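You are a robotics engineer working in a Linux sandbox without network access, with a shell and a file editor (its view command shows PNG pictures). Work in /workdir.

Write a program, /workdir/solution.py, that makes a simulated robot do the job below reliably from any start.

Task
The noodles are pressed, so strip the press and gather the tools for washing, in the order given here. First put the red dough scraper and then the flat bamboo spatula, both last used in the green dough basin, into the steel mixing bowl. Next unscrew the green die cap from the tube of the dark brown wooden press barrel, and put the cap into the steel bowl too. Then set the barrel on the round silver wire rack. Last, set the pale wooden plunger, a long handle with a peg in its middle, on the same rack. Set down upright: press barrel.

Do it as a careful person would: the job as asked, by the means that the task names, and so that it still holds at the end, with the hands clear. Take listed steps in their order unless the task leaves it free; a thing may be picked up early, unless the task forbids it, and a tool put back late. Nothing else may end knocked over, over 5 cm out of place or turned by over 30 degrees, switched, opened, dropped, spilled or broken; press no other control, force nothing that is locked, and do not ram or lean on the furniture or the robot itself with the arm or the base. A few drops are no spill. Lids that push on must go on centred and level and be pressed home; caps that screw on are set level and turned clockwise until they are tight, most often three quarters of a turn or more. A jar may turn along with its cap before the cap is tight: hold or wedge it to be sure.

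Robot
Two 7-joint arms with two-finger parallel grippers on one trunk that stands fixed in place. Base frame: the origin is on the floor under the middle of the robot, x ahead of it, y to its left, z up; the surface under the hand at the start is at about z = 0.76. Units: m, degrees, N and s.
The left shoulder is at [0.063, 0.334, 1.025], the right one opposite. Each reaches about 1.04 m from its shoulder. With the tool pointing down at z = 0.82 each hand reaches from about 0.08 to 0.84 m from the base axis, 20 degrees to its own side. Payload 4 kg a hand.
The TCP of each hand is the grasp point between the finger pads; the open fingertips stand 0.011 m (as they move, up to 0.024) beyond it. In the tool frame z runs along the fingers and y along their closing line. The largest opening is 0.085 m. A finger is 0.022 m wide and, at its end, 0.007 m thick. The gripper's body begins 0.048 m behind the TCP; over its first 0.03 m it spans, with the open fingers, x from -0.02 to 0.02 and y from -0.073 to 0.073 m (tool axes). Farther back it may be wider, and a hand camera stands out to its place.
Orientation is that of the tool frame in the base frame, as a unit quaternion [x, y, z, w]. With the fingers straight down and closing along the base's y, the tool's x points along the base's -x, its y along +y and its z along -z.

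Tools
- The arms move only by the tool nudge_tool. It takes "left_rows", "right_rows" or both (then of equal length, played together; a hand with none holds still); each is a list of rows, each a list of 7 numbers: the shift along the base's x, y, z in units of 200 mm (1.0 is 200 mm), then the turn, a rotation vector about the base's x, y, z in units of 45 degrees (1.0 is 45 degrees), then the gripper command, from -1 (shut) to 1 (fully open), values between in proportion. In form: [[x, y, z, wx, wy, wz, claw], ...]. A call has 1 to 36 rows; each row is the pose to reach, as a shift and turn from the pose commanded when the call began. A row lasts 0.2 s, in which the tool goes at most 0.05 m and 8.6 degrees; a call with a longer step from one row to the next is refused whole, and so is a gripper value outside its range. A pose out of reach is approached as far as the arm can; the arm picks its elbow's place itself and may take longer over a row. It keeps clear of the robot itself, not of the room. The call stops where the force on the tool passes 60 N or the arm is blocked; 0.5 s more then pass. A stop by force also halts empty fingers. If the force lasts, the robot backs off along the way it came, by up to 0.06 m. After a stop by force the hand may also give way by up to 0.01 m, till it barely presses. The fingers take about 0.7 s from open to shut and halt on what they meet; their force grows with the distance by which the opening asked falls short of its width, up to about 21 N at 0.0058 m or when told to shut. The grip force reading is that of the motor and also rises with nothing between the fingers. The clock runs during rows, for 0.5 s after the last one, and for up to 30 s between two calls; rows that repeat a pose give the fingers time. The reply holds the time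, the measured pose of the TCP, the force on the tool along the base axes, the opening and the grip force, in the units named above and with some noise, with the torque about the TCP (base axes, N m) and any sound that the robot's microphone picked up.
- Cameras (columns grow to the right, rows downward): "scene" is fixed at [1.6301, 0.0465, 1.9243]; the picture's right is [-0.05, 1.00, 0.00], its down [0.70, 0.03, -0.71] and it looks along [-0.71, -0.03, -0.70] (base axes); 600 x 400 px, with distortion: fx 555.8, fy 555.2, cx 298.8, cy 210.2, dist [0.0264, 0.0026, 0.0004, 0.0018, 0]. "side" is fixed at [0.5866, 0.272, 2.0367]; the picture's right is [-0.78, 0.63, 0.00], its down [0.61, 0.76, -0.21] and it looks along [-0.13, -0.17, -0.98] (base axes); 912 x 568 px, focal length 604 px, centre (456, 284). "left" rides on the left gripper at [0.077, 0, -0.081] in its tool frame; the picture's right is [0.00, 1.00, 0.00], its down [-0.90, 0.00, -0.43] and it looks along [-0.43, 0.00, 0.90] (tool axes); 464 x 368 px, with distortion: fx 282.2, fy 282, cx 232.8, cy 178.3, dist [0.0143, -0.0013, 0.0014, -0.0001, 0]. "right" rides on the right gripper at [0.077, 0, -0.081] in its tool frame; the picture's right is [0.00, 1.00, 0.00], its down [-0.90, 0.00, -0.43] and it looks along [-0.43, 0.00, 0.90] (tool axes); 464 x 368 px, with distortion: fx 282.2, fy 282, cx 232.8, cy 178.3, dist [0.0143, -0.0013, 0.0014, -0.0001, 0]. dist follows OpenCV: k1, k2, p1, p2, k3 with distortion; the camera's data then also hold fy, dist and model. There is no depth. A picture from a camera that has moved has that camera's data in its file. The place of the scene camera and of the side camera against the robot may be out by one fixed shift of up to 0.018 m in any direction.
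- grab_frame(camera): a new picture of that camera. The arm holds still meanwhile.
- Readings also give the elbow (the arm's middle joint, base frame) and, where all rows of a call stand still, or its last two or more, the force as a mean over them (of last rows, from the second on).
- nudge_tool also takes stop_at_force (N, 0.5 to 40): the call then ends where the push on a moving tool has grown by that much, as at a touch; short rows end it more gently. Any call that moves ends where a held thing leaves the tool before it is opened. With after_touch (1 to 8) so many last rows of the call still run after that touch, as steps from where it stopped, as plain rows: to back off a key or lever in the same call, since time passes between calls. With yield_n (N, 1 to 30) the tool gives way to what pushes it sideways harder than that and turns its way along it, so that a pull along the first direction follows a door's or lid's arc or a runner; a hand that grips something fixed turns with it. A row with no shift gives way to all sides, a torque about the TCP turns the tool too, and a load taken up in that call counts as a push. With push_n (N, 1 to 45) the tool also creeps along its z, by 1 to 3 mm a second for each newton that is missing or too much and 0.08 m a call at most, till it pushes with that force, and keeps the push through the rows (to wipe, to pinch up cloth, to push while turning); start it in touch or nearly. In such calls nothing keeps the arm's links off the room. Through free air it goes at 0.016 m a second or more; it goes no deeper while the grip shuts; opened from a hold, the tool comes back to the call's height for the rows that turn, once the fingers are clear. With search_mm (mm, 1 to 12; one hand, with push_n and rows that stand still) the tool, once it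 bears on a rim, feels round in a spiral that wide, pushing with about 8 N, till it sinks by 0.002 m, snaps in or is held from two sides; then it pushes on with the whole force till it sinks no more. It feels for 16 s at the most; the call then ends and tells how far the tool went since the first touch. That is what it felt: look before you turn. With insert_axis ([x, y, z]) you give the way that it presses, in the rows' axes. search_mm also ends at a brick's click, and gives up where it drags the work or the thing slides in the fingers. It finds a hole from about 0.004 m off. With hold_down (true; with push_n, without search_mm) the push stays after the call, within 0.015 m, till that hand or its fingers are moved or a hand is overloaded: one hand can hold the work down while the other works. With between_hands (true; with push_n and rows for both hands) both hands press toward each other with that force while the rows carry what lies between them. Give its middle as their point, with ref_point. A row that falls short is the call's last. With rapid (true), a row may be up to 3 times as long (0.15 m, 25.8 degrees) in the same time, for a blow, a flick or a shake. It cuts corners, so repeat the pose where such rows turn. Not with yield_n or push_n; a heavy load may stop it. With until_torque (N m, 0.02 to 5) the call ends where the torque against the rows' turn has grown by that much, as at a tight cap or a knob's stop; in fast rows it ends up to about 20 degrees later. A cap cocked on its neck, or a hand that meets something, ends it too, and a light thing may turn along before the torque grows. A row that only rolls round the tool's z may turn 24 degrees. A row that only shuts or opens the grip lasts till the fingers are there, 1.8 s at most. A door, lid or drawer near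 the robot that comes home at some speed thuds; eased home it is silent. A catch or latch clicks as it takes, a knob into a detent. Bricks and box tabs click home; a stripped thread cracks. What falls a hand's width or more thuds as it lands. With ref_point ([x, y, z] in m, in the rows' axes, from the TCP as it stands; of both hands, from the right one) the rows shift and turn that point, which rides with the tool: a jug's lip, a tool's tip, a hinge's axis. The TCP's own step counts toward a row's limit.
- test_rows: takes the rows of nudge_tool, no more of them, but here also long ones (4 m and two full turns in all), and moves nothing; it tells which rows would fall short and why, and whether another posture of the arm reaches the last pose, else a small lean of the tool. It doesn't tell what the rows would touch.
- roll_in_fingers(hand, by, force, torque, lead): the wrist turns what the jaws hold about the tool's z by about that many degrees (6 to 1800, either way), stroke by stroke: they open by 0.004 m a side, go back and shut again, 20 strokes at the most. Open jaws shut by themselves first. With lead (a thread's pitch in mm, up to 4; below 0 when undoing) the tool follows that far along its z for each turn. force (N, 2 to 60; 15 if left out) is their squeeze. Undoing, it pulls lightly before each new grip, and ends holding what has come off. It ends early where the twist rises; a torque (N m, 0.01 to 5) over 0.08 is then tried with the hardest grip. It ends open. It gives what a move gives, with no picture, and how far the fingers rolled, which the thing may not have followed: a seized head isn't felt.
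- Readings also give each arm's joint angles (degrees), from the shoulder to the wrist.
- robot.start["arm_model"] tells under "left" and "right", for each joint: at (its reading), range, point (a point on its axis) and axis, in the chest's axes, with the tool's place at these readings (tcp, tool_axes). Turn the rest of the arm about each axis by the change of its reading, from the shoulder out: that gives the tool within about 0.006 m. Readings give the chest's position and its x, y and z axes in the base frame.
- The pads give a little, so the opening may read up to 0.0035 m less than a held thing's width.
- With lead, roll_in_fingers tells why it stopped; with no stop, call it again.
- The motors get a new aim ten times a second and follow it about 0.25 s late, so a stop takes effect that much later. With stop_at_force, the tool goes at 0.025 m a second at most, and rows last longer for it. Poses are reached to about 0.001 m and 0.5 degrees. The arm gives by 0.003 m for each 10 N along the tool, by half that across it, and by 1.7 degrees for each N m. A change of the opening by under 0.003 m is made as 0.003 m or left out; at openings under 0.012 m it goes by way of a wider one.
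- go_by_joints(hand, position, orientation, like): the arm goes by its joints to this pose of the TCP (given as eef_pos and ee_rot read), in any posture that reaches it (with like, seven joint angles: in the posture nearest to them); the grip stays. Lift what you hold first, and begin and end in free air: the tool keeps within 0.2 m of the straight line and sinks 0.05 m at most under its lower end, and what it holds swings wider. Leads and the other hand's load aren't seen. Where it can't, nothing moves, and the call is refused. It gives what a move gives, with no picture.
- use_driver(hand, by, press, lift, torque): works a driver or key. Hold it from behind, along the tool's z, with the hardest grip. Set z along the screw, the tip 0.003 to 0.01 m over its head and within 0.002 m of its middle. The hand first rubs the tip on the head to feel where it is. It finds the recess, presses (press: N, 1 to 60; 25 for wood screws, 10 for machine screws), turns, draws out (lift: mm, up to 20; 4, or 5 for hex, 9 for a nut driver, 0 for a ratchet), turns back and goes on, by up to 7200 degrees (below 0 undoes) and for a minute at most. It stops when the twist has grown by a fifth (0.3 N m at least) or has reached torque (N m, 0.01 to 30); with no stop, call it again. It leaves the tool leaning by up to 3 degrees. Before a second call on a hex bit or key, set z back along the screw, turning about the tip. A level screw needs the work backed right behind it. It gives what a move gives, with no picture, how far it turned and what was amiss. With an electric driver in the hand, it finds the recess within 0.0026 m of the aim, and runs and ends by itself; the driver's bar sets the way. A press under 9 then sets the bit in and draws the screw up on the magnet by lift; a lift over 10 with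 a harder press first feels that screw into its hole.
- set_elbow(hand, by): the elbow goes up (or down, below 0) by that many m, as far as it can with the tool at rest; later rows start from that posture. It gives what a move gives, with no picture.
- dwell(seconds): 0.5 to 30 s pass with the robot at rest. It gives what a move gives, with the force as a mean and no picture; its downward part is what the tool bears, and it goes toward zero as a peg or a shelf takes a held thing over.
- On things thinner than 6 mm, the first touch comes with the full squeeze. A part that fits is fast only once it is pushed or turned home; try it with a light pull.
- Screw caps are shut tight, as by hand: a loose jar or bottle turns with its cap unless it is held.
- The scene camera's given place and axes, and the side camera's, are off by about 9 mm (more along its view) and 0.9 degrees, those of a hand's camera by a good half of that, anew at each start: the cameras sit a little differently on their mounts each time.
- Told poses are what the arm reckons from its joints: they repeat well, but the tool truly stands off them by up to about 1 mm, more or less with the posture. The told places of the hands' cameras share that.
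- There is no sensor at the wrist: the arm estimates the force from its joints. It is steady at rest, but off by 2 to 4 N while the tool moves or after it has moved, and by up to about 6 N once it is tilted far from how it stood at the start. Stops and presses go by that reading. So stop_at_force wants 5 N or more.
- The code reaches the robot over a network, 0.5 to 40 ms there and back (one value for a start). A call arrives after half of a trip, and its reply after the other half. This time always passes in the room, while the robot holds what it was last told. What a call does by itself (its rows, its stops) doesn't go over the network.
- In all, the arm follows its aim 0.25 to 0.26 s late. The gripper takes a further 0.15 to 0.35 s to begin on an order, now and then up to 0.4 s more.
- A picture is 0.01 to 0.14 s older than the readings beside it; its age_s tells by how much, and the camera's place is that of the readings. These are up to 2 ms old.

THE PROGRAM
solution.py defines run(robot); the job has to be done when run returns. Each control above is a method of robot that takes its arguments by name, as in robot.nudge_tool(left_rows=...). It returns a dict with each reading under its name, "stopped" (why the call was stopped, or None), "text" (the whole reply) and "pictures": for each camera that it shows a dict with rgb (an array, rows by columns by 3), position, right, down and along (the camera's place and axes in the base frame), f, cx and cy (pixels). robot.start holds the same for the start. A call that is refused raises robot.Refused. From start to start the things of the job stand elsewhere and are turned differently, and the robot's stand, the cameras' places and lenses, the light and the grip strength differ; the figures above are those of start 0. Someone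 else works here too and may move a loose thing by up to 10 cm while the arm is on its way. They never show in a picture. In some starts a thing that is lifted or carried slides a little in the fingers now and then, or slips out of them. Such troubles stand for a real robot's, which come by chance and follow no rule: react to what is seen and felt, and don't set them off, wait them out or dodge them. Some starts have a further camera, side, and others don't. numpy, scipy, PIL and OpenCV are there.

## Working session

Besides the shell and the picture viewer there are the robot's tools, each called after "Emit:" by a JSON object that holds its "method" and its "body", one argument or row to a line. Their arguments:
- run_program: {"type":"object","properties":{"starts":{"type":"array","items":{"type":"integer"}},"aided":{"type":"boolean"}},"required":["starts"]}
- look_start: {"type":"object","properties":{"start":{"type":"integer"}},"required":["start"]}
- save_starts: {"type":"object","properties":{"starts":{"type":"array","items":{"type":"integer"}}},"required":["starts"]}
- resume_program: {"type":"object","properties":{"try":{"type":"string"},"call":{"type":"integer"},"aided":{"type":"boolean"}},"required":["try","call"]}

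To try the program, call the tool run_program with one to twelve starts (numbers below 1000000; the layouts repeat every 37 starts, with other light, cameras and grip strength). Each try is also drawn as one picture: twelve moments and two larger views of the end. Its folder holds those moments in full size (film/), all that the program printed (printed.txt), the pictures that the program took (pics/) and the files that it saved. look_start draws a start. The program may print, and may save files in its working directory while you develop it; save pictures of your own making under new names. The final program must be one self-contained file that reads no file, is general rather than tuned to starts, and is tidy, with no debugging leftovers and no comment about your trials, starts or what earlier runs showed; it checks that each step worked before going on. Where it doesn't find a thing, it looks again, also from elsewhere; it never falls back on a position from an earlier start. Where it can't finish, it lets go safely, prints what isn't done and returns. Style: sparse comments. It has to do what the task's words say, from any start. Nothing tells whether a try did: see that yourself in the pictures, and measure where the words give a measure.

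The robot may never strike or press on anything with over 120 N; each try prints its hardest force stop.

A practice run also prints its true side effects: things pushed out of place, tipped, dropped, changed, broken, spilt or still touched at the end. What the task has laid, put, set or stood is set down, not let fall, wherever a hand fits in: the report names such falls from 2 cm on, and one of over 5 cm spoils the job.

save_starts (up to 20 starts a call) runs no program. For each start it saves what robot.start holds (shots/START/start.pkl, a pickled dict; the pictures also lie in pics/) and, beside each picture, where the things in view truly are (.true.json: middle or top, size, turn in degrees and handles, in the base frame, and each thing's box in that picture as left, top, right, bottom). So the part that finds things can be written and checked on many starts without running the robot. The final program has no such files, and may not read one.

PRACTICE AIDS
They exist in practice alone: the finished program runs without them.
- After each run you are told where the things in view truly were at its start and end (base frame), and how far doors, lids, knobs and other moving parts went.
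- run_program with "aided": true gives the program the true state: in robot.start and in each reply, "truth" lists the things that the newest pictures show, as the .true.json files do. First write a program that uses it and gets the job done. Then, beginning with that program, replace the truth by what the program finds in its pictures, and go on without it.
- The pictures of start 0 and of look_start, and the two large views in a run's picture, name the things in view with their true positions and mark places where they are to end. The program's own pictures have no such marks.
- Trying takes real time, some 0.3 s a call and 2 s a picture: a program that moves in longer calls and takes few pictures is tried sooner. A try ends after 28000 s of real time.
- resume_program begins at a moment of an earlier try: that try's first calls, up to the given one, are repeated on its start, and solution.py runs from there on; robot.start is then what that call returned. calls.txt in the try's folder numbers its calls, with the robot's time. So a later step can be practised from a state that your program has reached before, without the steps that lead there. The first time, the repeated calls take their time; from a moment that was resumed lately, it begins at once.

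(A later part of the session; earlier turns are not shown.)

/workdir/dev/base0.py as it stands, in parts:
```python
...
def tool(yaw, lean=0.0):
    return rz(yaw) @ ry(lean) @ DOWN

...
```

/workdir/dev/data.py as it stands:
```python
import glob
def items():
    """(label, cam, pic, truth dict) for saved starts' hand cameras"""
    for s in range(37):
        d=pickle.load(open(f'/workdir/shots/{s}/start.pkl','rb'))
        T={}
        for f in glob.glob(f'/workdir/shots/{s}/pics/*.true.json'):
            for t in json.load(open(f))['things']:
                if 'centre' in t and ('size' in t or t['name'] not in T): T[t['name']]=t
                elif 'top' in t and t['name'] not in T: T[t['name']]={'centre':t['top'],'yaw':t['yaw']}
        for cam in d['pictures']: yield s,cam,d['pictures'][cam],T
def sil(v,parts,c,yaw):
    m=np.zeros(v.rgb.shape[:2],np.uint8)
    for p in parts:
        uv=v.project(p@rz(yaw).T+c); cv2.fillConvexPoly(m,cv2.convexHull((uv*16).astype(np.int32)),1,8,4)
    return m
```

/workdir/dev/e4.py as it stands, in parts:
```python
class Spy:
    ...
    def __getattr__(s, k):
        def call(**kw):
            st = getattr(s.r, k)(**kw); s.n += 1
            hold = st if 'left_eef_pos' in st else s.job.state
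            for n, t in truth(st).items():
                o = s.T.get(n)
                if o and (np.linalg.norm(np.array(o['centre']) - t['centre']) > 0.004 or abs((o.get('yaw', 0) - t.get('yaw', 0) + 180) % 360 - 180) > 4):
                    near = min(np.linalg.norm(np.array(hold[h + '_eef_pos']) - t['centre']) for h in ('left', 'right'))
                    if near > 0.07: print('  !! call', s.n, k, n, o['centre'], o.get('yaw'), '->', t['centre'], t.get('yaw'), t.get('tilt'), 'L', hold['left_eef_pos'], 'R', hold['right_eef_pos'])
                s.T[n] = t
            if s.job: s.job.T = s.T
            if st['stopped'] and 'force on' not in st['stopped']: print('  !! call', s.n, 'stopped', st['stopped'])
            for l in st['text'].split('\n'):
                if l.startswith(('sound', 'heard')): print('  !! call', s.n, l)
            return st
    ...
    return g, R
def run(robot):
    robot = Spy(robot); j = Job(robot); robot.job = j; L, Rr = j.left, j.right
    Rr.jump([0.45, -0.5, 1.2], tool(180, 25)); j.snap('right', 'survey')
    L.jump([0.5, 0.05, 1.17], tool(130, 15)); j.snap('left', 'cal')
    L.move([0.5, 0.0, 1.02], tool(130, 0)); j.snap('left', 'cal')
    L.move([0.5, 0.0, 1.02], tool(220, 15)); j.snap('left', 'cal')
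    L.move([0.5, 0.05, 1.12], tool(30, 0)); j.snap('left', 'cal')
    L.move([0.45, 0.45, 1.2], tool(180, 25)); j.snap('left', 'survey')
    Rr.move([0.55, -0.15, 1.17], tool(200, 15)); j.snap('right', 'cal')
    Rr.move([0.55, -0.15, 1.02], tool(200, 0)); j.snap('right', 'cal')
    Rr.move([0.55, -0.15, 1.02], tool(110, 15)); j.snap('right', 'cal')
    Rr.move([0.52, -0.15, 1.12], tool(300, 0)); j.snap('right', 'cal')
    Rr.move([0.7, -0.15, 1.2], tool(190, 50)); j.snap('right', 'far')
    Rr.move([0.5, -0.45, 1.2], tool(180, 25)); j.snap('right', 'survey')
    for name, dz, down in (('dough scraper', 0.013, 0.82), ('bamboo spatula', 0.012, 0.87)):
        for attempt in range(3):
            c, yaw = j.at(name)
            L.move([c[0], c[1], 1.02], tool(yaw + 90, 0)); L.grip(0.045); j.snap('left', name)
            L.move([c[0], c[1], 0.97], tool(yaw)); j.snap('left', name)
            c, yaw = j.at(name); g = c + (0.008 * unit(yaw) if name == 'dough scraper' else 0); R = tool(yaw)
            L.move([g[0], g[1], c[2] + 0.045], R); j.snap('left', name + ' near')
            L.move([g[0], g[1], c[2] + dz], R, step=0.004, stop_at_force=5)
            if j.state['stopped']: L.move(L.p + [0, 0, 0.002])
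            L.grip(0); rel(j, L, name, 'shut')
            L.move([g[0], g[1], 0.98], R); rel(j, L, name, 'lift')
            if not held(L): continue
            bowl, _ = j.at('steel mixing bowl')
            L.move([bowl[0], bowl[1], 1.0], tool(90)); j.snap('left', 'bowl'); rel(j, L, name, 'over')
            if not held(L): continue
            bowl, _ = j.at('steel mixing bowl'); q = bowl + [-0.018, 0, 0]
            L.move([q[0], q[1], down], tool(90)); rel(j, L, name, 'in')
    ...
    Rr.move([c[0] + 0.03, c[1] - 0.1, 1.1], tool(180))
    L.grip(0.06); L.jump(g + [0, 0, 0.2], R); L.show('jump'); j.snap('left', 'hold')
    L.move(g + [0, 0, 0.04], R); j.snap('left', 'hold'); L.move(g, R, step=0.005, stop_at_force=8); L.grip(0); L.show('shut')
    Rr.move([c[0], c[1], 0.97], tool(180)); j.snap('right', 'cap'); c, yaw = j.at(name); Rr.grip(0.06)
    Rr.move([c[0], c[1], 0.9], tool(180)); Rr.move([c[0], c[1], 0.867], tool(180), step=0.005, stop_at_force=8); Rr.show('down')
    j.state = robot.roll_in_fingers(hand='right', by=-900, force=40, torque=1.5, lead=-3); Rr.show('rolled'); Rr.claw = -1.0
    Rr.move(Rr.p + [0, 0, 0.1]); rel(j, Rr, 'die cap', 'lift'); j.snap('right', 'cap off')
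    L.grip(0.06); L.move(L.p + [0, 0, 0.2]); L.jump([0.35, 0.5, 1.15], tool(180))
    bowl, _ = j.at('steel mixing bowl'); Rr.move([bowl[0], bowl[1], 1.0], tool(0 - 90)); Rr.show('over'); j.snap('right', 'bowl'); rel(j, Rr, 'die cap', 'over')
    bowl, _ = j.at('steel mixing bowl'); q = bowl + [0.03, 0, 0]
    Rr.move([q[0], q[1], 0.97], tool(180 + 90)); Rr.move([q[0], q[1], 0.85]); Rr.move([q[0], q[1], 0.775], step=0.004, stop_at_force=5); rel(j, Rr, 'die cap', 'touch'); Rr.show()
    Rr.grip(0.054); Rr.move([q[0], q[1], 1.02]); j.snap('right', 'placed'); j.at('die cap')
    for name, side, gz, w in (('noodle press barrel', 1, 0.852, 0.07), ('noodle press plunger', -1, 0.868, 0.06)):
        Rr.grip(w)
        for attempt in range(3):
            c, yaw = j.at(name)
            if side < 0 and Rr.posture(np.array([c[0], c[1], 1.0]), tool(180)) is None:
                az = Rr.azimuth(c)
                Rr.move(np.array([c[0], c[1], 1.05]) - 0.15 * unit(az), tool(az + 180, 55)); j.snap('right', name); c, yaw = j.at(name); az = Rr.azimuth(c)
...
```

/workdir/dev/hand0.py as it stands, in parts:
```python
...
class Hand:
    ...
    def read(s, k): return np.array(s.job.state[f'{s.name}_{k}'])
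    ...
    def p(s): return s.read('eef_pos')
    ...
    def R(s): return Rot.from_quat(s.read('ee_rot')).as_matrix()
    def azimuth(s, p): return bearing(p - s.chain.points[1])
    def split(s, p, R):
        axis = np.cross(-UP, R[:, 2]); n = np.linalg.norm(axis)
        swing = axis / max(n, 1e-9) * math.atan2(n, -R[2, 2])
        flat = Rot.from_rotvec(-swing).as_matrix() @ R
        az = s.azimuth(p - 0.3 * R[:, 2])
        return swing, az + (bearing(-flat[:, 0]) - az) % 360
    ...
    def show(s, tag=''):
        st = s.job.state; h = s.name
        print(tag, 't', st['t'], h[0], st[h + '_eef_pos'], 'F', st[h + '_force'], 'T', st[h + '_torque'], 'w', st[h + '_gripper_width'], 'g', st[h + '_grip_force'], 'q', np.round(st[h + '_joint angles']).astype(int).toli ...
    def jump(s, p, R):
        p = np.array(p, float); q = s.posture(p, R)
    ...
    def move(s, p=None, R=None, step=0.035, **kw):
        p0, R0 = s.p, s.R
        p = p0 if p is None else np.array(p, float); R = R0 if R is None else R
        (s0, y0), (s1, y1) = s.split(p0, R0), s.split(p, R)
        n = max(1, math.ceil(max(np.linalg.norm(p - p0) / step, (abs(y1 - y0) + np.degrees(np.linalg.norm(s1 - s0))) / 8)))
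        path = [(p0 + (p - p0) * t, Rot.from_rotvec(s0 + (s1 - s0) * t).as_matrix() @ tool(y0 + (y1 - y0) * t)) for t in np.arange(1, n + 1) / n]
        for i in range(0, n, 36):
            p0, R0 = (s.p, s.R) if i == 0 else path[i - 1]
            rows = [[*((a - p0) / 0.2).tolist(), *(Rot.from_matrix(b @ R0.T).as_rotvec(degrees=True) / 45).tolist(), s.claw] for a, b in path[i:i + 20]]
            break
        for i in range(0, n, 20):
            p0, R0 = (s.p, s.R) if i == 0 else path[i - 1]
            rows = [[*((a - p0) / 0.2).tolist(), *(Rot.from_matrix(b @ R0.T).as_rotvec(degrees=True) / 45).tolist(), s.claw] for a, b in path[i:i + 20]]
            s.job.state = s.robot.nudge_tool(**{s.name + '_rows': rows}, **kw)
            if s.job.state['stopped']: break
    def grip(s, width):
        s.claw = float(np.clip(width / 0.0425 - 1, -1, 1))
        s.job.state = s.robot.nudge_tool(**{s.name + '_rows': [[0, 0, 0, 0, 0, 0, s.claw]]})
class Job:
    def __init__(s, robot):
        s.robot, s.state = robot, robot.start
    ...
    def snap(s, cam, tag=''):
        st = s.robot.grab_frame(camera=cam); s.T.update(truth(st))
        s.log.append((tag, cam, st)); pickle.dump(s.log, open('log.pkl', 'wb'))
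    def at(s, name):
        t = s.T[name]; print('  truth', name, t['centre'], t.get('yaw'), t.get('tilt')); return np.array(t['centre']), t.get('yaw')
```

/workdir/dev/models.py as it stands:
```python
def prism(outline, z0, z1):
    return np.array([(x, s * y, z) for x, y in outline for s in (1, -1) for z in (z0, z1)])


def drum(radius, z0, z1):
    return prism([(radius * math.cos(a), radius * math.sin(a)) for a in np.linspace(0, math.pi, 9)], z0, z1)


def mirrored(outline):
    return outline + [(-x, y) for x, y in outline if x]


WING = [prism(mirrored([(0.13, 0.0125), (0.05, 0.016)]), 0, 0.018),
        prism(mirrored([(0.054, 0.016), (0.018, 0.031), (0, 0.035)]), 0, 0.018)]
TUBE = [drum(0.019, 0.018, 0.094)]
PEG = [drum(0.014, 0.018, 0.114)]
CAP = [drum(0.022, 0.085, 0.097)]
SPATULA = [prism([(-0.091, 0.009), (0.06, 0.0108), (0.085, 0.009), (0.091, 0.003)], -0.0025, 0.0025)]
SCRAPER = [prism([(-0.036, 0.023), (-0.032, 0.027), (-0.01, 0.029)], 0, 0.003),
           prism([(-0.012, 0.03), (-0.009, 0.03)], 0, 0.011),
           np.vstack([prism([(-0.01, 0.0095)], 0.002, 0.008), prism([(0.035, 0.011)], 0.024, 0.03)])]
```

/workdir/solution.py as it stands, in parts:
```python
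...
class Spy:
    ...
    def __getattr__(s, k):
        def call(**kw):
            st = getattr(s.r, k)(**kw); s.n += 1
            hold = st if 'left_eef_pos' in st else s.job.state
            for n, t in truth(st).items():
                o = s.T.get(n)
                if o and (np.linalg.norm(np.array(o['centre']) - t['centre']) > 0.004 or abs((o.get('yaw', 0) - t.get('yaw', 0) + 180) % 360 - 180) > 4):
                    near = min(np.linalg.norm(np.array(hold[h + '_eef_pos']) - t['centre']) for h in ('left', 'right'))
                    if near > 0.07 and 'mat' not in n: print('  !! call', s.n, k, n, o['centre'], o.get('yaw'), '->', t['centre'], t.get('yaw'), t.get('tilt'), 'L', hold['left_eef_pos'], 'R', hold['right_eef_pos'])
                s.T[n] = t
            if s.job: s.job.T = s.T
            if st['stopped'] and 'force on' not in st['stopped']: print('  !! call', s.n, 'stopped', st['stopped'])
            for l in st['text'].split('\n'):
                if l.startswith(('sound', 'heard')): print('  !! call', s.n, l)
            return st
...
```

View /workdir/dev/m1.png

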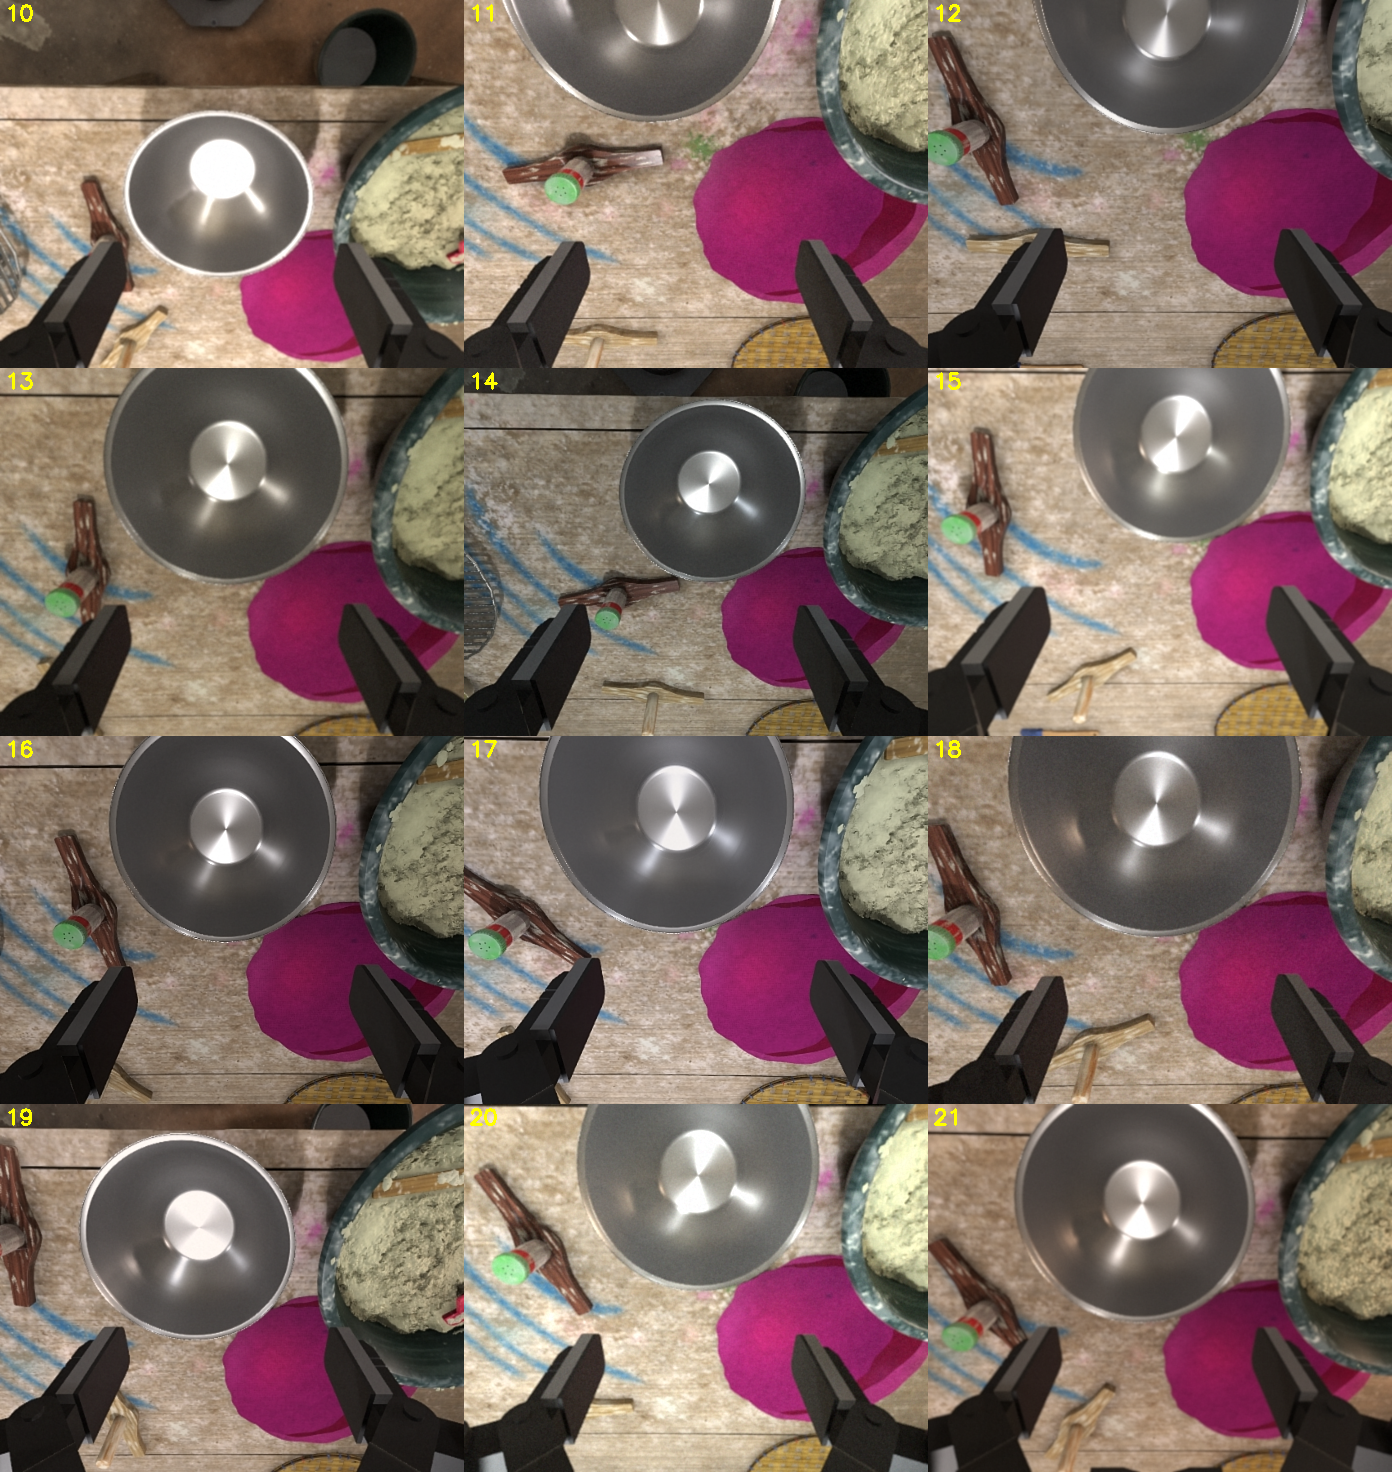

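```bash
cd /workdir
python3 - <<'E'
s=open('/workdir/dev/hand0.py').read()
s=s.replace("""        n = max(1, math.ceil(max(np.linalg.norm(p - p0) / step,""","""        q = s.read('joint angles')
        if q[5] < 25 or abs(q[4]) > 110: y1 = y0 + (y1 - y0 + 180) % 360 - 180
        else:
            want = s.azimuth(p0 - 0.3 * R0[:, 2]) + 180 + s.sign * q[6]; y0 = want + (y0 - want + 180) % 360 - 180
        n = max(1, math.ceil(max(np.linalg.norm(p - p0) / step,""")
a=s.index("        for i in range(0, n, 36):"); b=s.index("        for i in range(0, n, 20):")
s=s[:a]+s[b:]
s=s.replace("""            if s.job.state['stopped']: break
""","""            if s.job.state['stopped']: break
        if not s.job.state['stopped'] and (np.linalg.norm(s.p - p) > 0.008 or Rot.from_matrix(s.R @ R.T).magnitude() > 0.06):
            s.show('!! short of %s' % p.round(3)); raise RuntimeError('short')
    def elbow(s):
        s.job.state = s.robot.set_elbow(hand=s.name, by=0.25); s.show('elbow')
""").replace("st['stopped'] or '', [l for l in st['text'].split('\\n') if not l.startswith(('left', 'right', 'chest', 't:'))])","(st['stopped'] or '')[:50])")
s=s.replace("s.log.append((tag, cam, st)); pickle.dump(s.log, open('log.pkl', 'wb'))","pickle.dump((tag, cam, st, s.state), open('log.pkl', 'ab'))")
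open('/workdir/dev/hand0.py','w').write(s)
s=open('/workdir/dev/e4.py').read()
s=s.replace("if near > 0.07:","if near > 0.07 and 'mat' not in n:").replace("> 0.008\n","> 0.003\n").replace("('bamboo spatula', 0.012, 0.87)","('bamboo spatula', 0.021, 0.87)")
s=s.replace("step=0.004, stop_at_force=5)\n            if j.state","step=0.004, stop_at_force=7)\n            if j.state")
s=s.replace("bowl, _ = j.at('steel mixing bowl'); Rr.move([bowl[0], bowl[1], 1.0], tool(0 - 90))","Rr.move(None, tool(200)); Rr.elbow(); bowl, _ = j.at('steel mixing bowl'); Rr.move([bowl[0], bowl[1], 1.0], tool(180))")
s=s.replace("Rr.move([q[0], q[1], 0.97], tool(180 + 90)); Rr.move([q[0], q[1], 0.85]); Rr.move([q[0], q[1], 0.775]","Rr.move([q[0], q[1], 0.97], tool(180 - 90)); Rr.move([q[0], q[1], 0.85]); Rr.move([q[0], q[1], 0.775]")
s=s.replace("Rr.move([q[0], q[1], 0.97], tool(180 - 90))","Rr.move([q[0], q[1], 0.97], tool(-20))")
s=s.replace("def run(robot):","def run(robot):\n    try: run2(robot)\n    except Exception:\n        import traceback; print('!!', traceback.format_exc()[-400:])\ndef run2(robot):")
open('/workdir/dev/e4.py','w').write(s)
E
cat dev/base0.py dev/kin.py dev/hand0.py dev/e4.py > solution.py
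```

```text
(no output)
```

Emit:
{"method": "run_program", "body": {
  "starts": [3,4,5,8,14,32],
  "aided": true
}}

```text
start 3: the program ran to its end; ended at 268 s after 147 calls; force stops 0; side effects: none; picture: runs/008_start3/film.png
truly, at the start (base frame, m): dough scraper middle [0.43, 0.488, 0.86], turned -142.0 degrees; steel mixing bowl middle [0.34, 0.1, 0.822], turned -90.0 degrees; bamboo spatula middle [0.257, 0.411, 0.855], turned 99.0 degrees; noodle press barrel middle [0.529, -0.157, 0.807], turned -19.0 degrees; die cap middle [0.529, -0.157, 0.851], turned -19.0 degrees; steaming rack top [0.503, -0.531, 0.81], turned 1.0 degrees; noodle press plunger middle [0.88, -0.178, 0.817], turned -121.0 degrees; top mesh mat of the pile middle [0.635, 0.279, 0.765], its own corners [[0.518, 0.416, 0.765], [0.525, 0.167, 0.764], [0.765, 0.168, 0.764], [0.802, 0.381, 0.765]], 100% lying open; dough basin middle [0.35, 0.443, 0.835], turned -90.0 degrees
truly, at the end (base frame, m): dough scraper middle [0.321, 0.096, 0.773], turned 93.0 degrees; steel mixing bowl middle [0.34, 0.1, 0.822], turned -90.0 degrees; bamboo spatula middle [0.323, 0.1, 0.806], turned 90.0 degrees; noodle press barrel middle [0.503, -0.591, 0.857], turned 0.0 degrees; die cap middle [0.371, 0.1, 0.77], turned -25.0 degrees; steaming rack top [0.503, -0.531, 0.81], turned 1.0 degrees; noodle press plunger middle [0.504, -0.471, 0.867], turned 180.0 degrees; steaming rack middle [0.503, -0.531, 0.786], turned 1.0 degrees; dough basin middle [0.35, 0.443, 0.835], turned -90.0 degrees; cassava dough middle [0.347, 0.436, 0.809]
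 0.8, 0.7] T [-0.26, 0.28, 0.07] w 0.044 g 42.2 q [34, 52, -36, 86, 35, 53, 79] stopped in row 17 (right hand): the force on the t
  truth die cap [0.371, 0.1, 0.77] -25.0 0
  truth noodle press barrel [0.529, -0.158, 0.807] -4.0 0
  truth noodle press barrel [0.529, -0.158, 0.807] -4.0 0
  rel shut s barrel [-0. -0. 45.] yaw 180 tilt 0 w 0.0381 call 113
  rel lift s barrel [-1.  1. 45.] yaw 180 tilt 0 w 0.0381 call 114
  truth steaming rack [0.503, -0.531, 0.786] 1.0 0
  rel over s barrel [-0.  0. 45.] yaw 180 tilt 0 w 0.0381 call 116
  rel touch s barrel [-1.  0. 45.] yaw 180 tilt 0 w 0.0381 call 117
 t 224.6 r [0.5036, -0.5909, 0.9021] F [-0.9, 1.9, 0.3] T [-0.13, 0.04, 0.01] w 0.0381 g 43.0 q [-30, 35, 1, 85, -1, 60, 31] stopped in row 9 (right hand): the force on the to
  truth noodle press barrel [0.503, -0.591, 0.857] 0.0 0
  truth noodle press plunger [0.88, -0.178, 0.817] -121.0 0
  truth noodle press plunger [0.88, -0.178, 0.817] -121.0 0
lean 30
pre t 233.1 r [0.832, -0.1878, 0.9386] F [3.6, 0.2, 1.1] T [0.0, 0.48, 0.06] w 0.0604 g 0.2 q [12, 51, 6, 55, -8, 45, 5] 
  truth noodle press plunger [0.88, -0.178, 0.817] -121.0 0
at t 237.7 r [0.8791, -0.1777, 0.8512] F [2.9, 0.1, -0.3] T [0.07, 0.29, 0.14] w 0.0604 g 0.1 q [12, 64, 6, 44, -8, 43, 4] 
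  rel shut  plunger [-16.  -1.  30.] yaw 48 tilt 0 w 0.0284 call 127
drawn t 242.7 r [0.6916, -0.2145, 0.8635] F [5.0, 0.7, -0.6] T [0.12, 0.61, 0.07] w 0.0284 g 42.7 q [12, 39, 3, 96, -7, 15, 7] 
  rel drawn  plunger [-17.  -1.  30.] yaw 48 tilt 0 w 0.0284 call 129
away t 248.0 r [0.6716, -0.2175, 1.0456] F [4.0, 0.1, -1.3] T [0.02, 0.45, 0.08] w 0.0604 g 0.1 q [14, 24, 6, 84, -4, 42, 4] 
  truth noodle press plunger [0.692, -0.214, 0.817] -121.0 0
  truth noodle press plunger [0.692, -0.214, 0.817] -121.0 0
  rel shut  plunger [ 0.  0. 50.] yaw 360 tilt 0 w 0.0284 call 140
  rel lift  plunger [ 0.  0. 50.] yaw 360 tilt 0 w 0.0284 call 141
  truth steaming rack [0.503, -0.531, 0.786] 1.0 0
  !! call 142 nudge_tool raw noodle nest [0.414, -0.914, 0.768] None -> [0.534, -0.879, 0.77] None None L [0.3497, 0.4997, 1.15] R [0.5029, -0.4711, 0.9428]
  rel over  plunger [ 1. -0. 51.] yaw 0 tilt 1 w 0.0284 call 143
  rel touch  plunger [ 1.  0. 51.] yaw 0 tilt 0 w 0.0284 call 144
 t 265.3 r [0.503, -0.4705, 0.9178] F [1.4, 0.9, -1.6] T [-0.07, 0.36, 0.03] w 0.0284 g 42.9 q [-13, 28, 6, 94, -4, 57, 21] stopped in row 9 (right hand): the force on the to
  truth noodle press plunger [0.504, -0.471, 0.867] 180.0 0

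start 4: the program ran to its end; ended at 281 s after 150 calls; force stops 0; side effects: none; picture: runs/008_start4/film.png
truly, at the start (base frame, m): dough scraper middle [0.529, 0.488, 0.86], turned -142.0 degrees; steel mixing bowl middle [0.44, 0.1, 0.822], turned -90.0 degrees; bamboo spatula middle [0.357, 0.411, 0.855], turned 99.0 degrees; noodle press barrel middle [0.553, -0.219, 0.807], turned -165.0 degrees; die cap middle [0.553, -0.219, 0.851], turned -165.0 degrees; steaming rack top [0.502, -0.517, 0.81], turned 93.0 degrees; noodle press plunger middle [0.963, 0.02, 0.817], turned -159.0 degrees; dough basin middle [0.45, 0.443, 0.835], turned -90.0 degrees; cassava dough middle [0.447, 0.436, 0.809]
truly, at the end (base frame, m): dough scraper middle [0.42, 0.099, 0.773], turned 88.0 degrees; steel mixing bowl middle [0.44, 0.1, 0.822], turned -90.0 degrees; bamboo spatula middle [0.423, 0.101, 0.806], turned 90.0 degrees; noodle press barrel middle [0.503, -0.577, 0.857], turned -179.0 degrees; die cap middle [0.469, 0.1, 0.77], turned 160.0 degrees; steaming rack top [0.502, -0.517, 0.81], turned 92.0 degrees; noodle press plunger middle [0.503, -0.457, 0.867], turned -179.0 degrees; steaming rack middle [0.502, -0.517, 0.786], turned 92.0 degrees; dough basin middle [0.45, 0.443, 0.835], turned -90.0 degrees; cassava dough middle [0.447, 0.436, 0.809]
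, 0.77] 160.0 0
  truth noodle press barrel [0.553, -0.219, 0.807] -180.0 0
  truth noodle press barrel [0.553, -0.219, 0.807] -180.0 0
  rel shut s barrel [-0. -0. 45.] yaw 0 tilt 0 w 0.0381 call 116
  rel lift s barrel [ 0. -1. 45.] yaw 0 tilt 0 w 0.0381 call 117
  truth steaming rack [0.502, -0.517, 0.786] 93.0 0
  rel over s barrel [ 1.  0. 45.] yaw 1 tilt 0 w 0.0381 call 119
  rel touch s barrel [ 1. -0. 45.] yaw 1 tilt 0 w 0.0381 call 120
 t 231.2 r [0.5025, -0.5773, 0.9022] F [-0.5, -0.1, -1.2] T [0.06, -0.06, 0.13] w 0.0381 g 40.6 q [-30, 34, -2, 86, 1, 59, 29] stopped in row 8 (right hand): the force on the to
  !! call 122 nudge_tool raw noodle nest [0.401, -0.916, 0.769] None -> [0.514, -0.914, 0.768] None None L [0.3502, 0.5, 1.1501] R [0.5019, -0.5769, 1.052]
  truth noodle press barrel [0.503, -0.577, 0.857] -179.0 0
  truth noodle press plunger [0.963, 0.02, 0.817] -159.0 0
  truth noodle press plunger [0.963, 0.02, 0.817] -159.0 0
lean 60
pre t 242.4 r [0.8819, -0.011, 0.9015] F [2.2, 0.2, 1.7] T [-0.05, 0.2, 0.16] w 0.0603 g 0.0 q [21, 59, -1, 67, 0, -6, 1] 
  truth noodle press plunger [0.963, 0.02, 0.817] -159.0 0
at t 247.0 r [0.9632, 0.0203, 0.8526] F [1.5, -0.1, 1.0] T [-0.04, 0.04, 0.27] w 0.0603 g 0.1 q [20, 76, -2, 36, 0, 8, 1] 
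  rel shut  plunger [-30.   1.  17.] yaw 360 tilt 0 w 0.0279 call 130
drawn t 253.4 r [0.6587, -0.1, 0.8641] F [3.6, -0.2, -1.3] T [0.08, 0.08, 0.31] w 0.0279 g 40.9 q [19, 45, -2, 121, 0, -46, 2] 
  rel drawn  plunger [-32.   0.  15.] yaw 359 tilt 1 w 0.0279 call 132
away t 258.9 r [0.6264, -0.1127, 1.0324] F [3.3, 0.5, -0.5] T [0.12, 0.05, 0.16] w 0.0603 g 0.1 q [17, 18, -4, 121, 0, -19, 1] 
  truth noodle press plunger [0.656, -0.101, 0.817] -160.0 0
  truth noodle press plunger [0.656, -0.101, 0.817] -160.0 0
  rel shut  plunger [ 1. -1. 50.] yaw 0 tilt 0 w 0.0285 call 143
  rel lift  plunger [ 1. -0. 50.] yaw 0 tilt 0 w 0.0285 call 144
  truth steaming rack [0.502, -0.517, 0.786] 93.0 0
  !! call 145 nudge_tool raw noodle nest [0.514, -0.914, 0.768] None -> [0.469, -0.84, 0.769] None None L [0.3502, 0.5001, 1.15] R [0.5018, -0.4567, 0.9424]
  rel over  plunger [ 1.  0. 50.] yaw 1 tilt 0 w 0.0285 call 146
  rel touch  plunger [ 0.  0. 50.] yaw 1 tilt 0 w 0.0285 call 147
 t 278.7 r [0.5025, -0.4568, 0.9173] F [-0.5, -1.6, 0.3] T [0.27, 0.02, 0.09] w 0.0285 g 41.5 q [-12, 28, 6, 95, -3, 57, 19] stopped in row 9 (right hand): the force on the to
  truth noodle press plunger [0.503, -0.457, 0.867] -179.0 0

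start 5: the program ran to its end; ended at 285 s after 159 calls; force stops 0; side effects: none; picture: runs/008_start5/film.png
truly, at the start (base frame, m): dough scraper middle [0.48, 0.438, 0.86], turned -142.0 degrees; steel mixing bowl middle [0.39, 0.05, 0.822], turned -90.0 degrees; bamboo spatula middle [0.307, 0.361, 0.855], turned 99.0 degrees; noodle press barrel middle [0.583, -0.206, 0.807], turned 175.0 degrees; die cap middle [0.583, -0.206, 0.851], turned 175.0 degrees; steaming rack top [0.503, -0.546, 0.81], turned 78.0 degrees; noodle press plunger middle [0.904, -0.153, 0.817], turned 0.0 degrees; steaming rack middle [0.503, -0.546, 0.786], turned 78.0 degrees; dough basin middle [0.4, 0.393, 0.835], turned -90.0 degrees; cassava dough middle [0.397, 0.386, 0.809]
truly, at the end (base frame, m): dough scraper middle [0.373, 0.053, 0.773], turned 88.0 degrees; steel mixing bowl middle [0.39, 0.05, 0.822], turned -90.0 degrees; bamboo spatula middle [0.375, 0.05, 0.806], turned 91.0 degrees; noodle press barrel middle [0.503, -0.607, 0.857], turned 179.0 degrees; die cap middle [0.419, 0.052, 0.775], turned 157.0 degrees; steaming rack top [0.503, -0.546, 0.81], turned 78.0 degrees; noodle press plunger middle [0.502, -0.487, 0.867], turned 1.0 degrees; steaming rack middle [0.503, -0.546, 0.786], turned 78.0 degrees; dough basin middle [0.4, 0.393, 0.835], turned -90.0 degrees; cassava dough middle [0.397, 0.386, 0.809]
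0 call 117
  truth noodle press barrel [0.546, -0.227, 0.807] 171.0 0
  truth noodle press barrel [0.546, -0.227, 0.807] 171.0 0
  rel shut s barrel [-0. -0. 45.] yaw 360 tilt 0 w 0.038 call 125
  rel lift s barrel [-0. -0. 45.] yaw 360 tilt 0 w 0.038 call 126
  truth steaming rack [0.503, -0.546, 0.786] 78.0 0
  rel over s barrel [ 0.  0. 45.] yaw 359 tilt 0 w 0.038 call 128
  rel touch s barrel [-0.  1. 45.] yaw 359 tilt 0 w 0.038 call 129
 t 240.5 r [0.5034, -0.6065, 0.9023] F [0.5, -0.3, -1.1] T [-0.06, 0.06, -0.11] w 0.038 g 34.4 q [-36, 36, -6, 83, 4, 61, 29] stopped in row 8 (right hand): the force on the to
  !! call 131 nudge_tool raw noodle nest [0.464, -0.964, 0.768] None -> [0.584, -0.929, 0.77] None None L [0.3503, 0.4999, 1.1503] R [0.5026, -0.6065, 1.052]
  truth noodle press barrel [0.503, -0.607, 0.857] 179.0 0
  truth noodle press plunger [0.904, -0.153, 0.817] 0.0 0
  truth noodle press plunger [0.904, -0.153, 0.817] 0.0 0
lean 35
pre t 249.4 r [0.8481, -0.1648, 0.9338] F [1.5, 0.5, -0.3] T [-0.11, 0.31, -0.29] w 0.0603 g 0.1 q [12, 51, 1, 57, -2, 36, 1] 
  truth noodle press plunger [0.904, -0.153, 0.817] 0.0 0
at t 253.9 r [0.9031, -0.1527, 0.8518] F [0.1, -0.5, -1.3] T [0.03, -0.02, -0.09] w 0.0603 g 0.0 q [12, 66, 1, 42, -2, 37, 1] 
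  rel shut  plunger [-19.   0.  29.] yaw 168 tilt 0 w 0.0281 call 139
drawn t 260.4 r [0.6817, -0.1998, 0.863] F [-0.2, 0.3, -0.7] T [-0.05, 0.18, -0.27] w 0.0281 g 34.5 q [12, 38, 0, 102, -1, 5, 1] 
  rel drawn  plunger [-18.   0.  29.] yaw 168 tilt 0 w 0.0281 call 141
away t 265.7 r [0.6584, -0.2045, 1.0449] F [0.9, -0.6, 0.1] T [0.08, 0.21, -0.24] w 0.06 g 0.0 q [11, 20, 0, 92, -1, 33, 1] 
  truth noodle press plunger [0.683, -0.199, 0.817] 0.0 0
  truth noodle press plunger [0.683, -0.199, 0.817] 0.0 0
  rel shut  plunger [-0.  1. 50.] yaw 180 tilt 0 w 0.0284 call 152
  rel lift  plunger [-1.  0. 50.] yaw 180 tilt 0 w 0.0284 call 153
  truth steaming rack [0.503, -0.546, 0.786] 78.0 0
  !! call 154 nudge_tool raw noodle nest [0.584, -0.929, 0.77] None -> [0.419, -0.89, 0.769] None None L [0.3503, 0.4999, 1.1502] R [0.5031, -0.4857, 0.9423]
  rel over  plunger [-1.  1. 50.] yaw 181 tilt 1 w 0.0284 call 155
  rel touch  plunger [-1.  1. 51.] yaw 181 tilt 0 w 0.0284 call 156
 t 282.2 r [0.5028, -0.4861, 0.9177] F [0.5, 0.0, 0.6] T [0.09, 0.14, -0.15] w 0.0284 g 34.4 q [-17, 29, 4, 93, -2, 58, 22] stopped in row 9 (right hand): the force on the to
  truth noodle press plunger [0.502, -0.487, 0.867] 1.0 0

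start 8: the program ran to its end; ended at 269 s after 148 calls; force stops 0; side effects: none; picture: runs/008_start8/film.png
truly, at the start (base frame, m): dough scraper middle [0.53, 0.488, 0.86], turned -142.0 degrees; steel mixing bowl middle [0.44, 0.1, 0.822], turned -90.0 degrees; bamboo spatula middle [0.357, 0.411, 0.855], turned 99.0 degrees; noodle press barrel middle [0.399, -0.244, 0.807], turned -177.0 degrees; die cap middle [0.399, -0.244, 0.851], turned -177.0 degrees; steaming rack top [0.6, -0.5, 0.81], turned -90.0 degrees; noodle press plunger middle [0.901, -0.153, 0.817], turned -126.0 degrees; dough basin middle [0.45, 0.443, 0.835], turned -90.0 degrees; cassava dough middle [0.447, 0.436, 0.809]
truly, at the end (base frame, m): dough scraper middle [0.421, 0.099, 0.773], turned 88.0 degrees; steel mixing bowl middle [0.44, 0.101, 0.822], turned -89.0 degrees; bamboo spatula middle [0.423, 0.1, 0.806], turned 90.0 degrees; noodle press barrel middle [0.602, -0.559, 0.857], turned 179.0 degrees; die cap middle [0.471, 0.101, 0.77], turned 134.0 degrees; steaming rack top [0.601, -0.501, 0.81], turned -91.0 degrees; noodle press plunger middle [0.6, -0.441, 0.867], turned -174.0 degrees; steaming rack middle [0.601, -0.501, 0.786], turned -91.0 degrees; dough basin middle [0.45, 0.443, 0.835], turned -90.0 degrees; cassava dough middle [0.447, 0.436, 0.809]
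 1.  1. 45.] yaw 0 tilt 0 w 0.038 call 114
  rel lift s barrel [ 0.  0. 45.] yaw 0 tilt 0 w 0.038 call 115
  truth steaming rack [0.6, -0.5, 0.786] -90.0 0
  rel over s barrel [ 0.  0. 48.] yaw 360 tilt 0 w 0.038 call 117
  rel touch s barrel [ 0. -0. 48.] yaw 360 tilt 0 w 0.038 call 118
 t 225.5 r [0.6005, -0.5604, 0.9049] F [0.6, 0.2, 0.8] T [0.12, 0.19, 0.03] w 0.038 g 36.9 q [-32, 46, -19, 66, 14, 70, 14] stopped in row 8 (right hand): the force on the to
  !! call 120 nudge_tool raw noodle nest [0.514, -0.914, 0.768] None -> [0.634, -0.879, 0.77] None None L [0.3502, 0.4998, 1.1503] R [0.6002, -0.5599, 1.0553]
  truth noodle press barrel [0.601, -0.56, 0.857] 180.0 0
  truth noodle press plunger [0.901, -0.153, 0.817] -126.0 0
  truth noodle press plunger [0.901, -0.153, 0.817] -126.0 0
lean 35
pre t 233.7 r [0.8455, -0.1637, 0.9341] F [1.6, -1.4, 2.0] T [-0.05, 0.68, 0.08] w 0.0604 g 0.1 q [7, 52, -12, 58, 15, 36, -8] 
  truth noodle press plunger [0.901, -0.153, 0.817] -126.0 0
at t 238.3 r [0.9005, -0.1538, 0.8505] F [0.3, -0.7, 2.5] T [-0.16, 0.72, 0.21] w 0.0604 g 0.0 q [8, 66, -11, 42, 15, 38, -6] 
  rel shut  plunger [-19.  -0.  28.] yaw 42 tilt 0 w 0.028 call 128
drawn t 244.0 r [0.6833, -0.2007, 0.8638] F [2.3, -0.1, 0.0] T [0.09, 0.58, -0.01] w 0.028 g 36.8 q [9, 38, -4, 102, 16, 5, -14] 
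  rel drawn  plunger [-19.  -1.  28.] yaw 42 tilt 0 w 0.028 call 130
away t 249.4 r [0.6607, -0.2052, 1.0444] F [1.6, 0.2, 1.0] T [-0.08, 0.51, -0.01] w 0.06 g 0.0 q [1, 21, -14, 92, 10, 33, -7] 
  truth noodle press plunger [0.684, -0.2, 0.817] -126.0 0
  truth noodle press plunger [0.684, -0.2, 0.817] -126.0 0
  rel shut  plunger [-1. -0. 50.] yaw 360 tilt 0 w 0.0284 call 141
  rel lift  plunger [ 1. -0. 50.] yaw 0 tilt 3 w 0.0284 call 142
  truth steaming rack [0.601, -0.501, 0.786] -91.0 0
  !! call 143 nudge_tool raw noodle nest [0.634, -0.879, 0.77] None -> [0.557, -0.828, 0.77] None None L [0.3501, 0.4999, 1.1502] R [0.6012, -0.4408, 0.9428]
  rel over  plunger [-0. -1. 57.] yaw 6 tilt 1 w 0.028 call 144
  !! call 145 nudge_tool raw noodle nest [0.557, -0.828, 0.77] None -> [0.469, -0.84, 0.769] None None L [0.35, 0.4999, 1.1503] R [0.6013, -0.4417, 0.9246]
  rel touch  plunger [-0.  0. 58.] yaw 6 tilt 0 w 0.028 call 145
 t 265.9 r [0.6013, -0.4417, 0.9246] F [-0.1, -1.0, 2.4] T [0.18, 0.47, 0.12] w 0.028 g 36.6 q [-9, 38, 5, 74, -3, 68, 14] stopped in row 7 (right hand): the force on the to
  truth noodle press plunger [0.6, -0.441, 0.867] -174.0 0

start 14: the program ran to its end; ended at 282 s after 148 calls; force stops 0; side effects: none; picture: runs/008_start14/film.png
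truly, at the start (base frame, m): dough scraper middle [0.479, 0.538, 0.86], turned -142.0 degrees; steel mixing bowl middle [0.39, 0.15, 0.822], turned -90.0 degrees; bamboo spatula middle [0.307, 0.461, 0.855], turned 99.0 degrees; noodle press barrel middle [0.621, -0.034, 0.807], turned 101.0 degrees; die cap middle [0.621, -0.034, 0.851], turned 101.0 degrees; steaming rack top [0.597, -0.456, 0.81], turned -87.0 degrees; noodle press plunger middle [0.927, 0.023, 0.817], turned 80.0 degrees
truly, at the end (base frame, m): dough scraper middle [0.37, 0.146, 0.773], turned 92.0 degrees; steel mixing bowl middle [0.39, 0.15, 0.822], turned -90.0 degrees; bamboo spatula middle [0.374, 0.151, 0.806], turned 90.0 degrees; noodle press barrel middle [0.597, -0.516, 0.857], turned 0.0 degrees; die cap middle [0.42, 0.15, 0.77], turned 67.0 degrees; steaming rack top [0.597, -0.456, 0.81], turned -87.0 degrees; noodle press plunger middle [0.598, -0.396, 0.867], turned 0.0 degrees; steaming rack middle [0.597, -0.456, 0.786], turned -87.0 degrees; dough basin middle [0.4, 0.493, 0.835], turned -90.0 degrees; cassava dough middle [0.397, 0.486, 0.809]; oil dish middle [0.91, -0.47, 0.78], turned -90.0 degrees
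5, 0.77] 67.0 0
  truth noodle press barrel [0.62, -0.034, 0.807] 87.0 0
  truth noodle press barrel [0.62, -0.034, 0.807] 87.0 0
  rel shut s barrel [ 0.  0. 45.] yaw 180 tilt 0 w 0.0381 call 114
  rel lift s barrel [ 0. -0. 46.] yaw 180 tilt 0 w 0.0381 call 115
  truth steaming rack [0.597, -0.456, 0.786] -87.0 0
  rel over s barrel [-1. -0. 45.] yaw 180 tilt 1 w 0.0381 call 117
  rel touch s barrel [-0. -0. 45.] yaw 180 tilt 0 w 0.0381 call 118
 t 233.3 r [0.5971, -0.5164, 0.9025] F [0.7, -0.3, 0.8] T [-0.05, 0.11, -0.06] w 0.0381 g 21.9 q [-23, 42, -7, 72, 5, 66, 16] stopped in row 9 (right hand): the force on the to
  !! call 120 nudge_tool raw noodle nest [0.464, -0.864, 0.768] None -> [0.419, -0.79, 0.769] None None L [0.3507, 0.5, 1.1498] R [0.5961, -0.5156, 1.0528]
  truth noodle press barrel [0.597, -0.516, 0.857] 0.0 0
  truth noodle press plunger [0.927, 0.023, 0.817] 80.0 0
  truth noodle press plunger [0.927, 0.023, 0.817] 80.0 0
lean 50
pre t 242.7 r [0.8567, -0.0062, 0.9157] F [2.6, -1.8, 2.7] T [-0.05, 0.51, 0.34] w 0.0603 g 0.0 q [21, 55, -2, 63, 6, 11, -4] 
  truth noodle press plunger [0.927, 0.023, 0.817] 80.0 0
at t 247.3 r [0.9265, 0.023, 0.853] F [1.2, -1.5, 1.6] T [0.09, 0.2, 0.21] w 0.0603 g 0.1 q [20, 72, -5, 36, 6, 21, -2] 
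  rel shut  plunger [-26.   0.  23.] yaw 237 tilt 0 w 0.0281 call 128
drawn t 253.4 r [0.6506, -0.0915, 0.8645] F [1.8, -1.5, 1.8] T [0.09, 0.37, 0.36] w 0.0281 g 21.7 q [24, 40, 4, 116, 6, -26, -6] 
  rel drawn  plunger [-27.  -0.  23.] yaw 237 tilt 0 w 0.0281 call 130
away t 258.8 r [0.6217, -0.1039, 1.0378] F [1.3, -2.2, 3.0] T [0.09, 0.34, 0.29] w 0.0599 g 0.2 q [18, 17, -4, 111, 9, 2, -8] 
  truth noodle press plunger [0.652, -0.091, 0.817] 80.0 0
  truth noodle press plunger [0.652, -0.091, 0.817] 80.0 0
  rel shut  plunger [ 1.  0. 51.] yaw 180 tilt 0 w 0.0285 call 141
  rel lift  plunger [ 1. -1. 50.] yaw 180 tilt 0 w 0.0285 call 142
  truth steaming rack [0.597, -0.456, 0.786] -87.0 0
  !! call 143 nudge_tool raw noodle nest [0.419, -0.79, 0.769] None -> [0.507, -0.778, 0.77] None None L [0.3508, 0.4999, 1.1498] R [0.5977, -0.3964, 0.9423]
  rel over  plunger [ 0. -0. 50.] yaw 180 tilt 0 w 0.0285 call 144
  rel touch  plunger [ 1.  0. 50.] yaw 180 tilt 0 w 0.0285 call 145
 t 278.8 r [0.5976, -0.3957, 0.9174] F [1.4, -0.4, 1.9] T [-0.05, 0.2, 0.04] w 0.0285 g 22.0 q [-3, 38, 7, 77, -5, 66, 11] stopped in row 9 (right hand): the force on the to
  truth noodle press plunger [0.598, -0.396, 0.867] 0.0 0

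start 32: the program ran to its end; ended at 168 s after 85 calls; force stops 0; side effects: press barrel/cap is still touched; picture: runs/008_start32/film.png
truly, at the start (base frame, m): dough scraper middle [0.63, 0.538, 0.86], turned -142.0 degrees; steel mixing bowl middle [0.54, 0.15, 0.822], turned -90.0 degrees; bamboo spatula middle [0.457, 0.461, 0.855], turned 99.0 degrees; noodle press barrel middle [0.6, -0.13, 0.807], turned 0.0 degrees; die cap middle [0.6, -0.13, 0.851], turned 0.0 degrees; steaming rack top [0.689, -0.412, 0.81], turned -13.0 degrees; noodle press plunger middle [0.996, -0.03, 0.817], turned -167.0 degrees; dough basin middle [0.55, 0.493, 0.835], turned -90.0 degrees; cassava dough middle [0.547, 0.486, 0.809]
truly, at the end (base frame, m): dough scraper middle [0.522, 0.149, 0.773], turned 90.0 degrees; steel mixing bowl middle [0.54, 0.15, 0.822], turned -90.0 degrees; bamboo spatula middle [0.523, 0.151, 0.806], turned 90.0 degrees; noodle press barrel middle [0.601, -0.13, 0.807], turned 0.0 degrees; die cap middle [0.601, -0.13, 0.96], turned 30.0 degrees; steaming rack top [0.689, -0.412, 0.81], turned -13.0 degrees; noodle press plunger middle [0.996, -0.03, 0.817], turned -167.0 degrees; steaming rack middle [0.689, -0.412, 0.786], turned -13.0 degrees
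el lift  scraper [ 7.  0. 13.] yaw 359 tilt 0 w 0.0216 call 37
  truth steel mixing bowl [0.54, 0.15, 0.822] -90.0 0
  rel over  scraper [ 6.  1. 13.] yaw 359 tilt 1 w 0.0216 call 39
  truth steel mixing bowl [0.54, 0.15, 0.822] -90.0 0
  rel in  scraper [ 7.  0. 14.] yaw 359 tilt 0 w 0.0216 call 40
  rel touch  scraper [ 6.  0. 13.] yaw 360 tilt 0 w 0.0216 call 41
  truth dough scraper [0.522, 0.149, 0.773] 90.0 32
  truth bamboo spatula [0.457, 0.461, 0.855] 99.0 7
  truth bamboo spatula [0.457, 0.461, 0.855] 99.0 7
  rel shut  spatula [-0. -0. 20.] yaw 360 tilt 7 w 0.0213 call 53
  rel lift  spatula [-1.  0. 20.] yaw 0 tilt 7 w 0.0213 call 54
  truth steel mixing bowl [0.54, 0.15, 0.822] -90.0 0
  rel over  spatula [-0.  0. 21.] yaw 0 tilt 7 w 0.0213 call 56
  truth steel mixing bowl [0.54, 0.15, 0.822] -90.0 0
  rel in  spatula [-0. -0. 20.] yaw 359 tilt 7 w 0.0213 call 57
  rel touch  spatula [-0. -0. 20.] yaw 0 tilt 7 w 0.0213 call 58
  truth bamboo spatula [0.523, 0.151, 0.806] 90.0 14
  truth noodle press barrel [0.6, -0.13, 0.807] 0.0 0
  truth noodle press barrel [0.6, -0.13, 0.807] 0.0 0
relocate 0 0 0 180
  truth noodle press barrel [0.6, -0.13, 0.807] 0.0 0
jump t 115.4 l [0.4801, -0.1304, 0.9885] F [1.3, 1.5, 2.8] T [-0.37, 0.35, -0.13] w 0.0605 g 0.0 q [61, 36, 5, 73, 21, 59, 115] 
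shut t 120.6 l [0.4795, -0.1295, 0.7888] F [0.7, 1.1, 2.9] T [-0.39, 0.16, -0.21] w 0.0288 g 37.8 q [63, 50, 10, 86, 26, 33, 102] 
  truth noodle press barrel [0.6, -0.13, 0.807] 0.0 0
down t 126.2 r [0.6004, -0.1301, 0.8668] F [0.8, 0.0, 0.5] T [-0.01, 0.11, 0.02] w 0.0605 g 0.1 q [20, 45, 0, 73, 0, 62, -20] 
  !! call 79 stopped it has come off its thread and is still held
rolled t 154.1 r [0.6011, -0.1305, 0.8759] F [-0.7, -0.1, -0.9] T [0.01, 0.03, 0.08] w 0.044 g 37.2 q [-2, 54, -49, 71, 39, 72, 164] it has come off its thread and is still held
  rel lift die cap [ 0.  1. 16.] yaw 360 tilt 0 w 0.044 call 82
!! short of [ 0.48  -0.13   0.989] t 167.9 l [0.4803, -0.1295, 0.9388] F [0.7, -0.1, 1.1] T [-0.01, 0.22, 0.0] w 0.0599 g 0.0 q [61, 38, 5, 78, 22, 52, 111] 
!! un2(robot)
         ~~~~^^^^^^^
  File "solution.py", line 274, in run2
    L.grip(0.06); L.move(L.p + [0, 0, 0.2]); L.jump([0.35, 0.5, 1.15], tool(180))
                  ~~~~~~^^^^^^^^^^^^^^^^^^^
  File "solution.py", line 158, in move
    s.show('!! short of %s' % p.round(3)); raise RuntimeError('short')
                                           ^^^^^^^^^^^^^^^^^^^^^^^^^^^
RuntimeError: short
```

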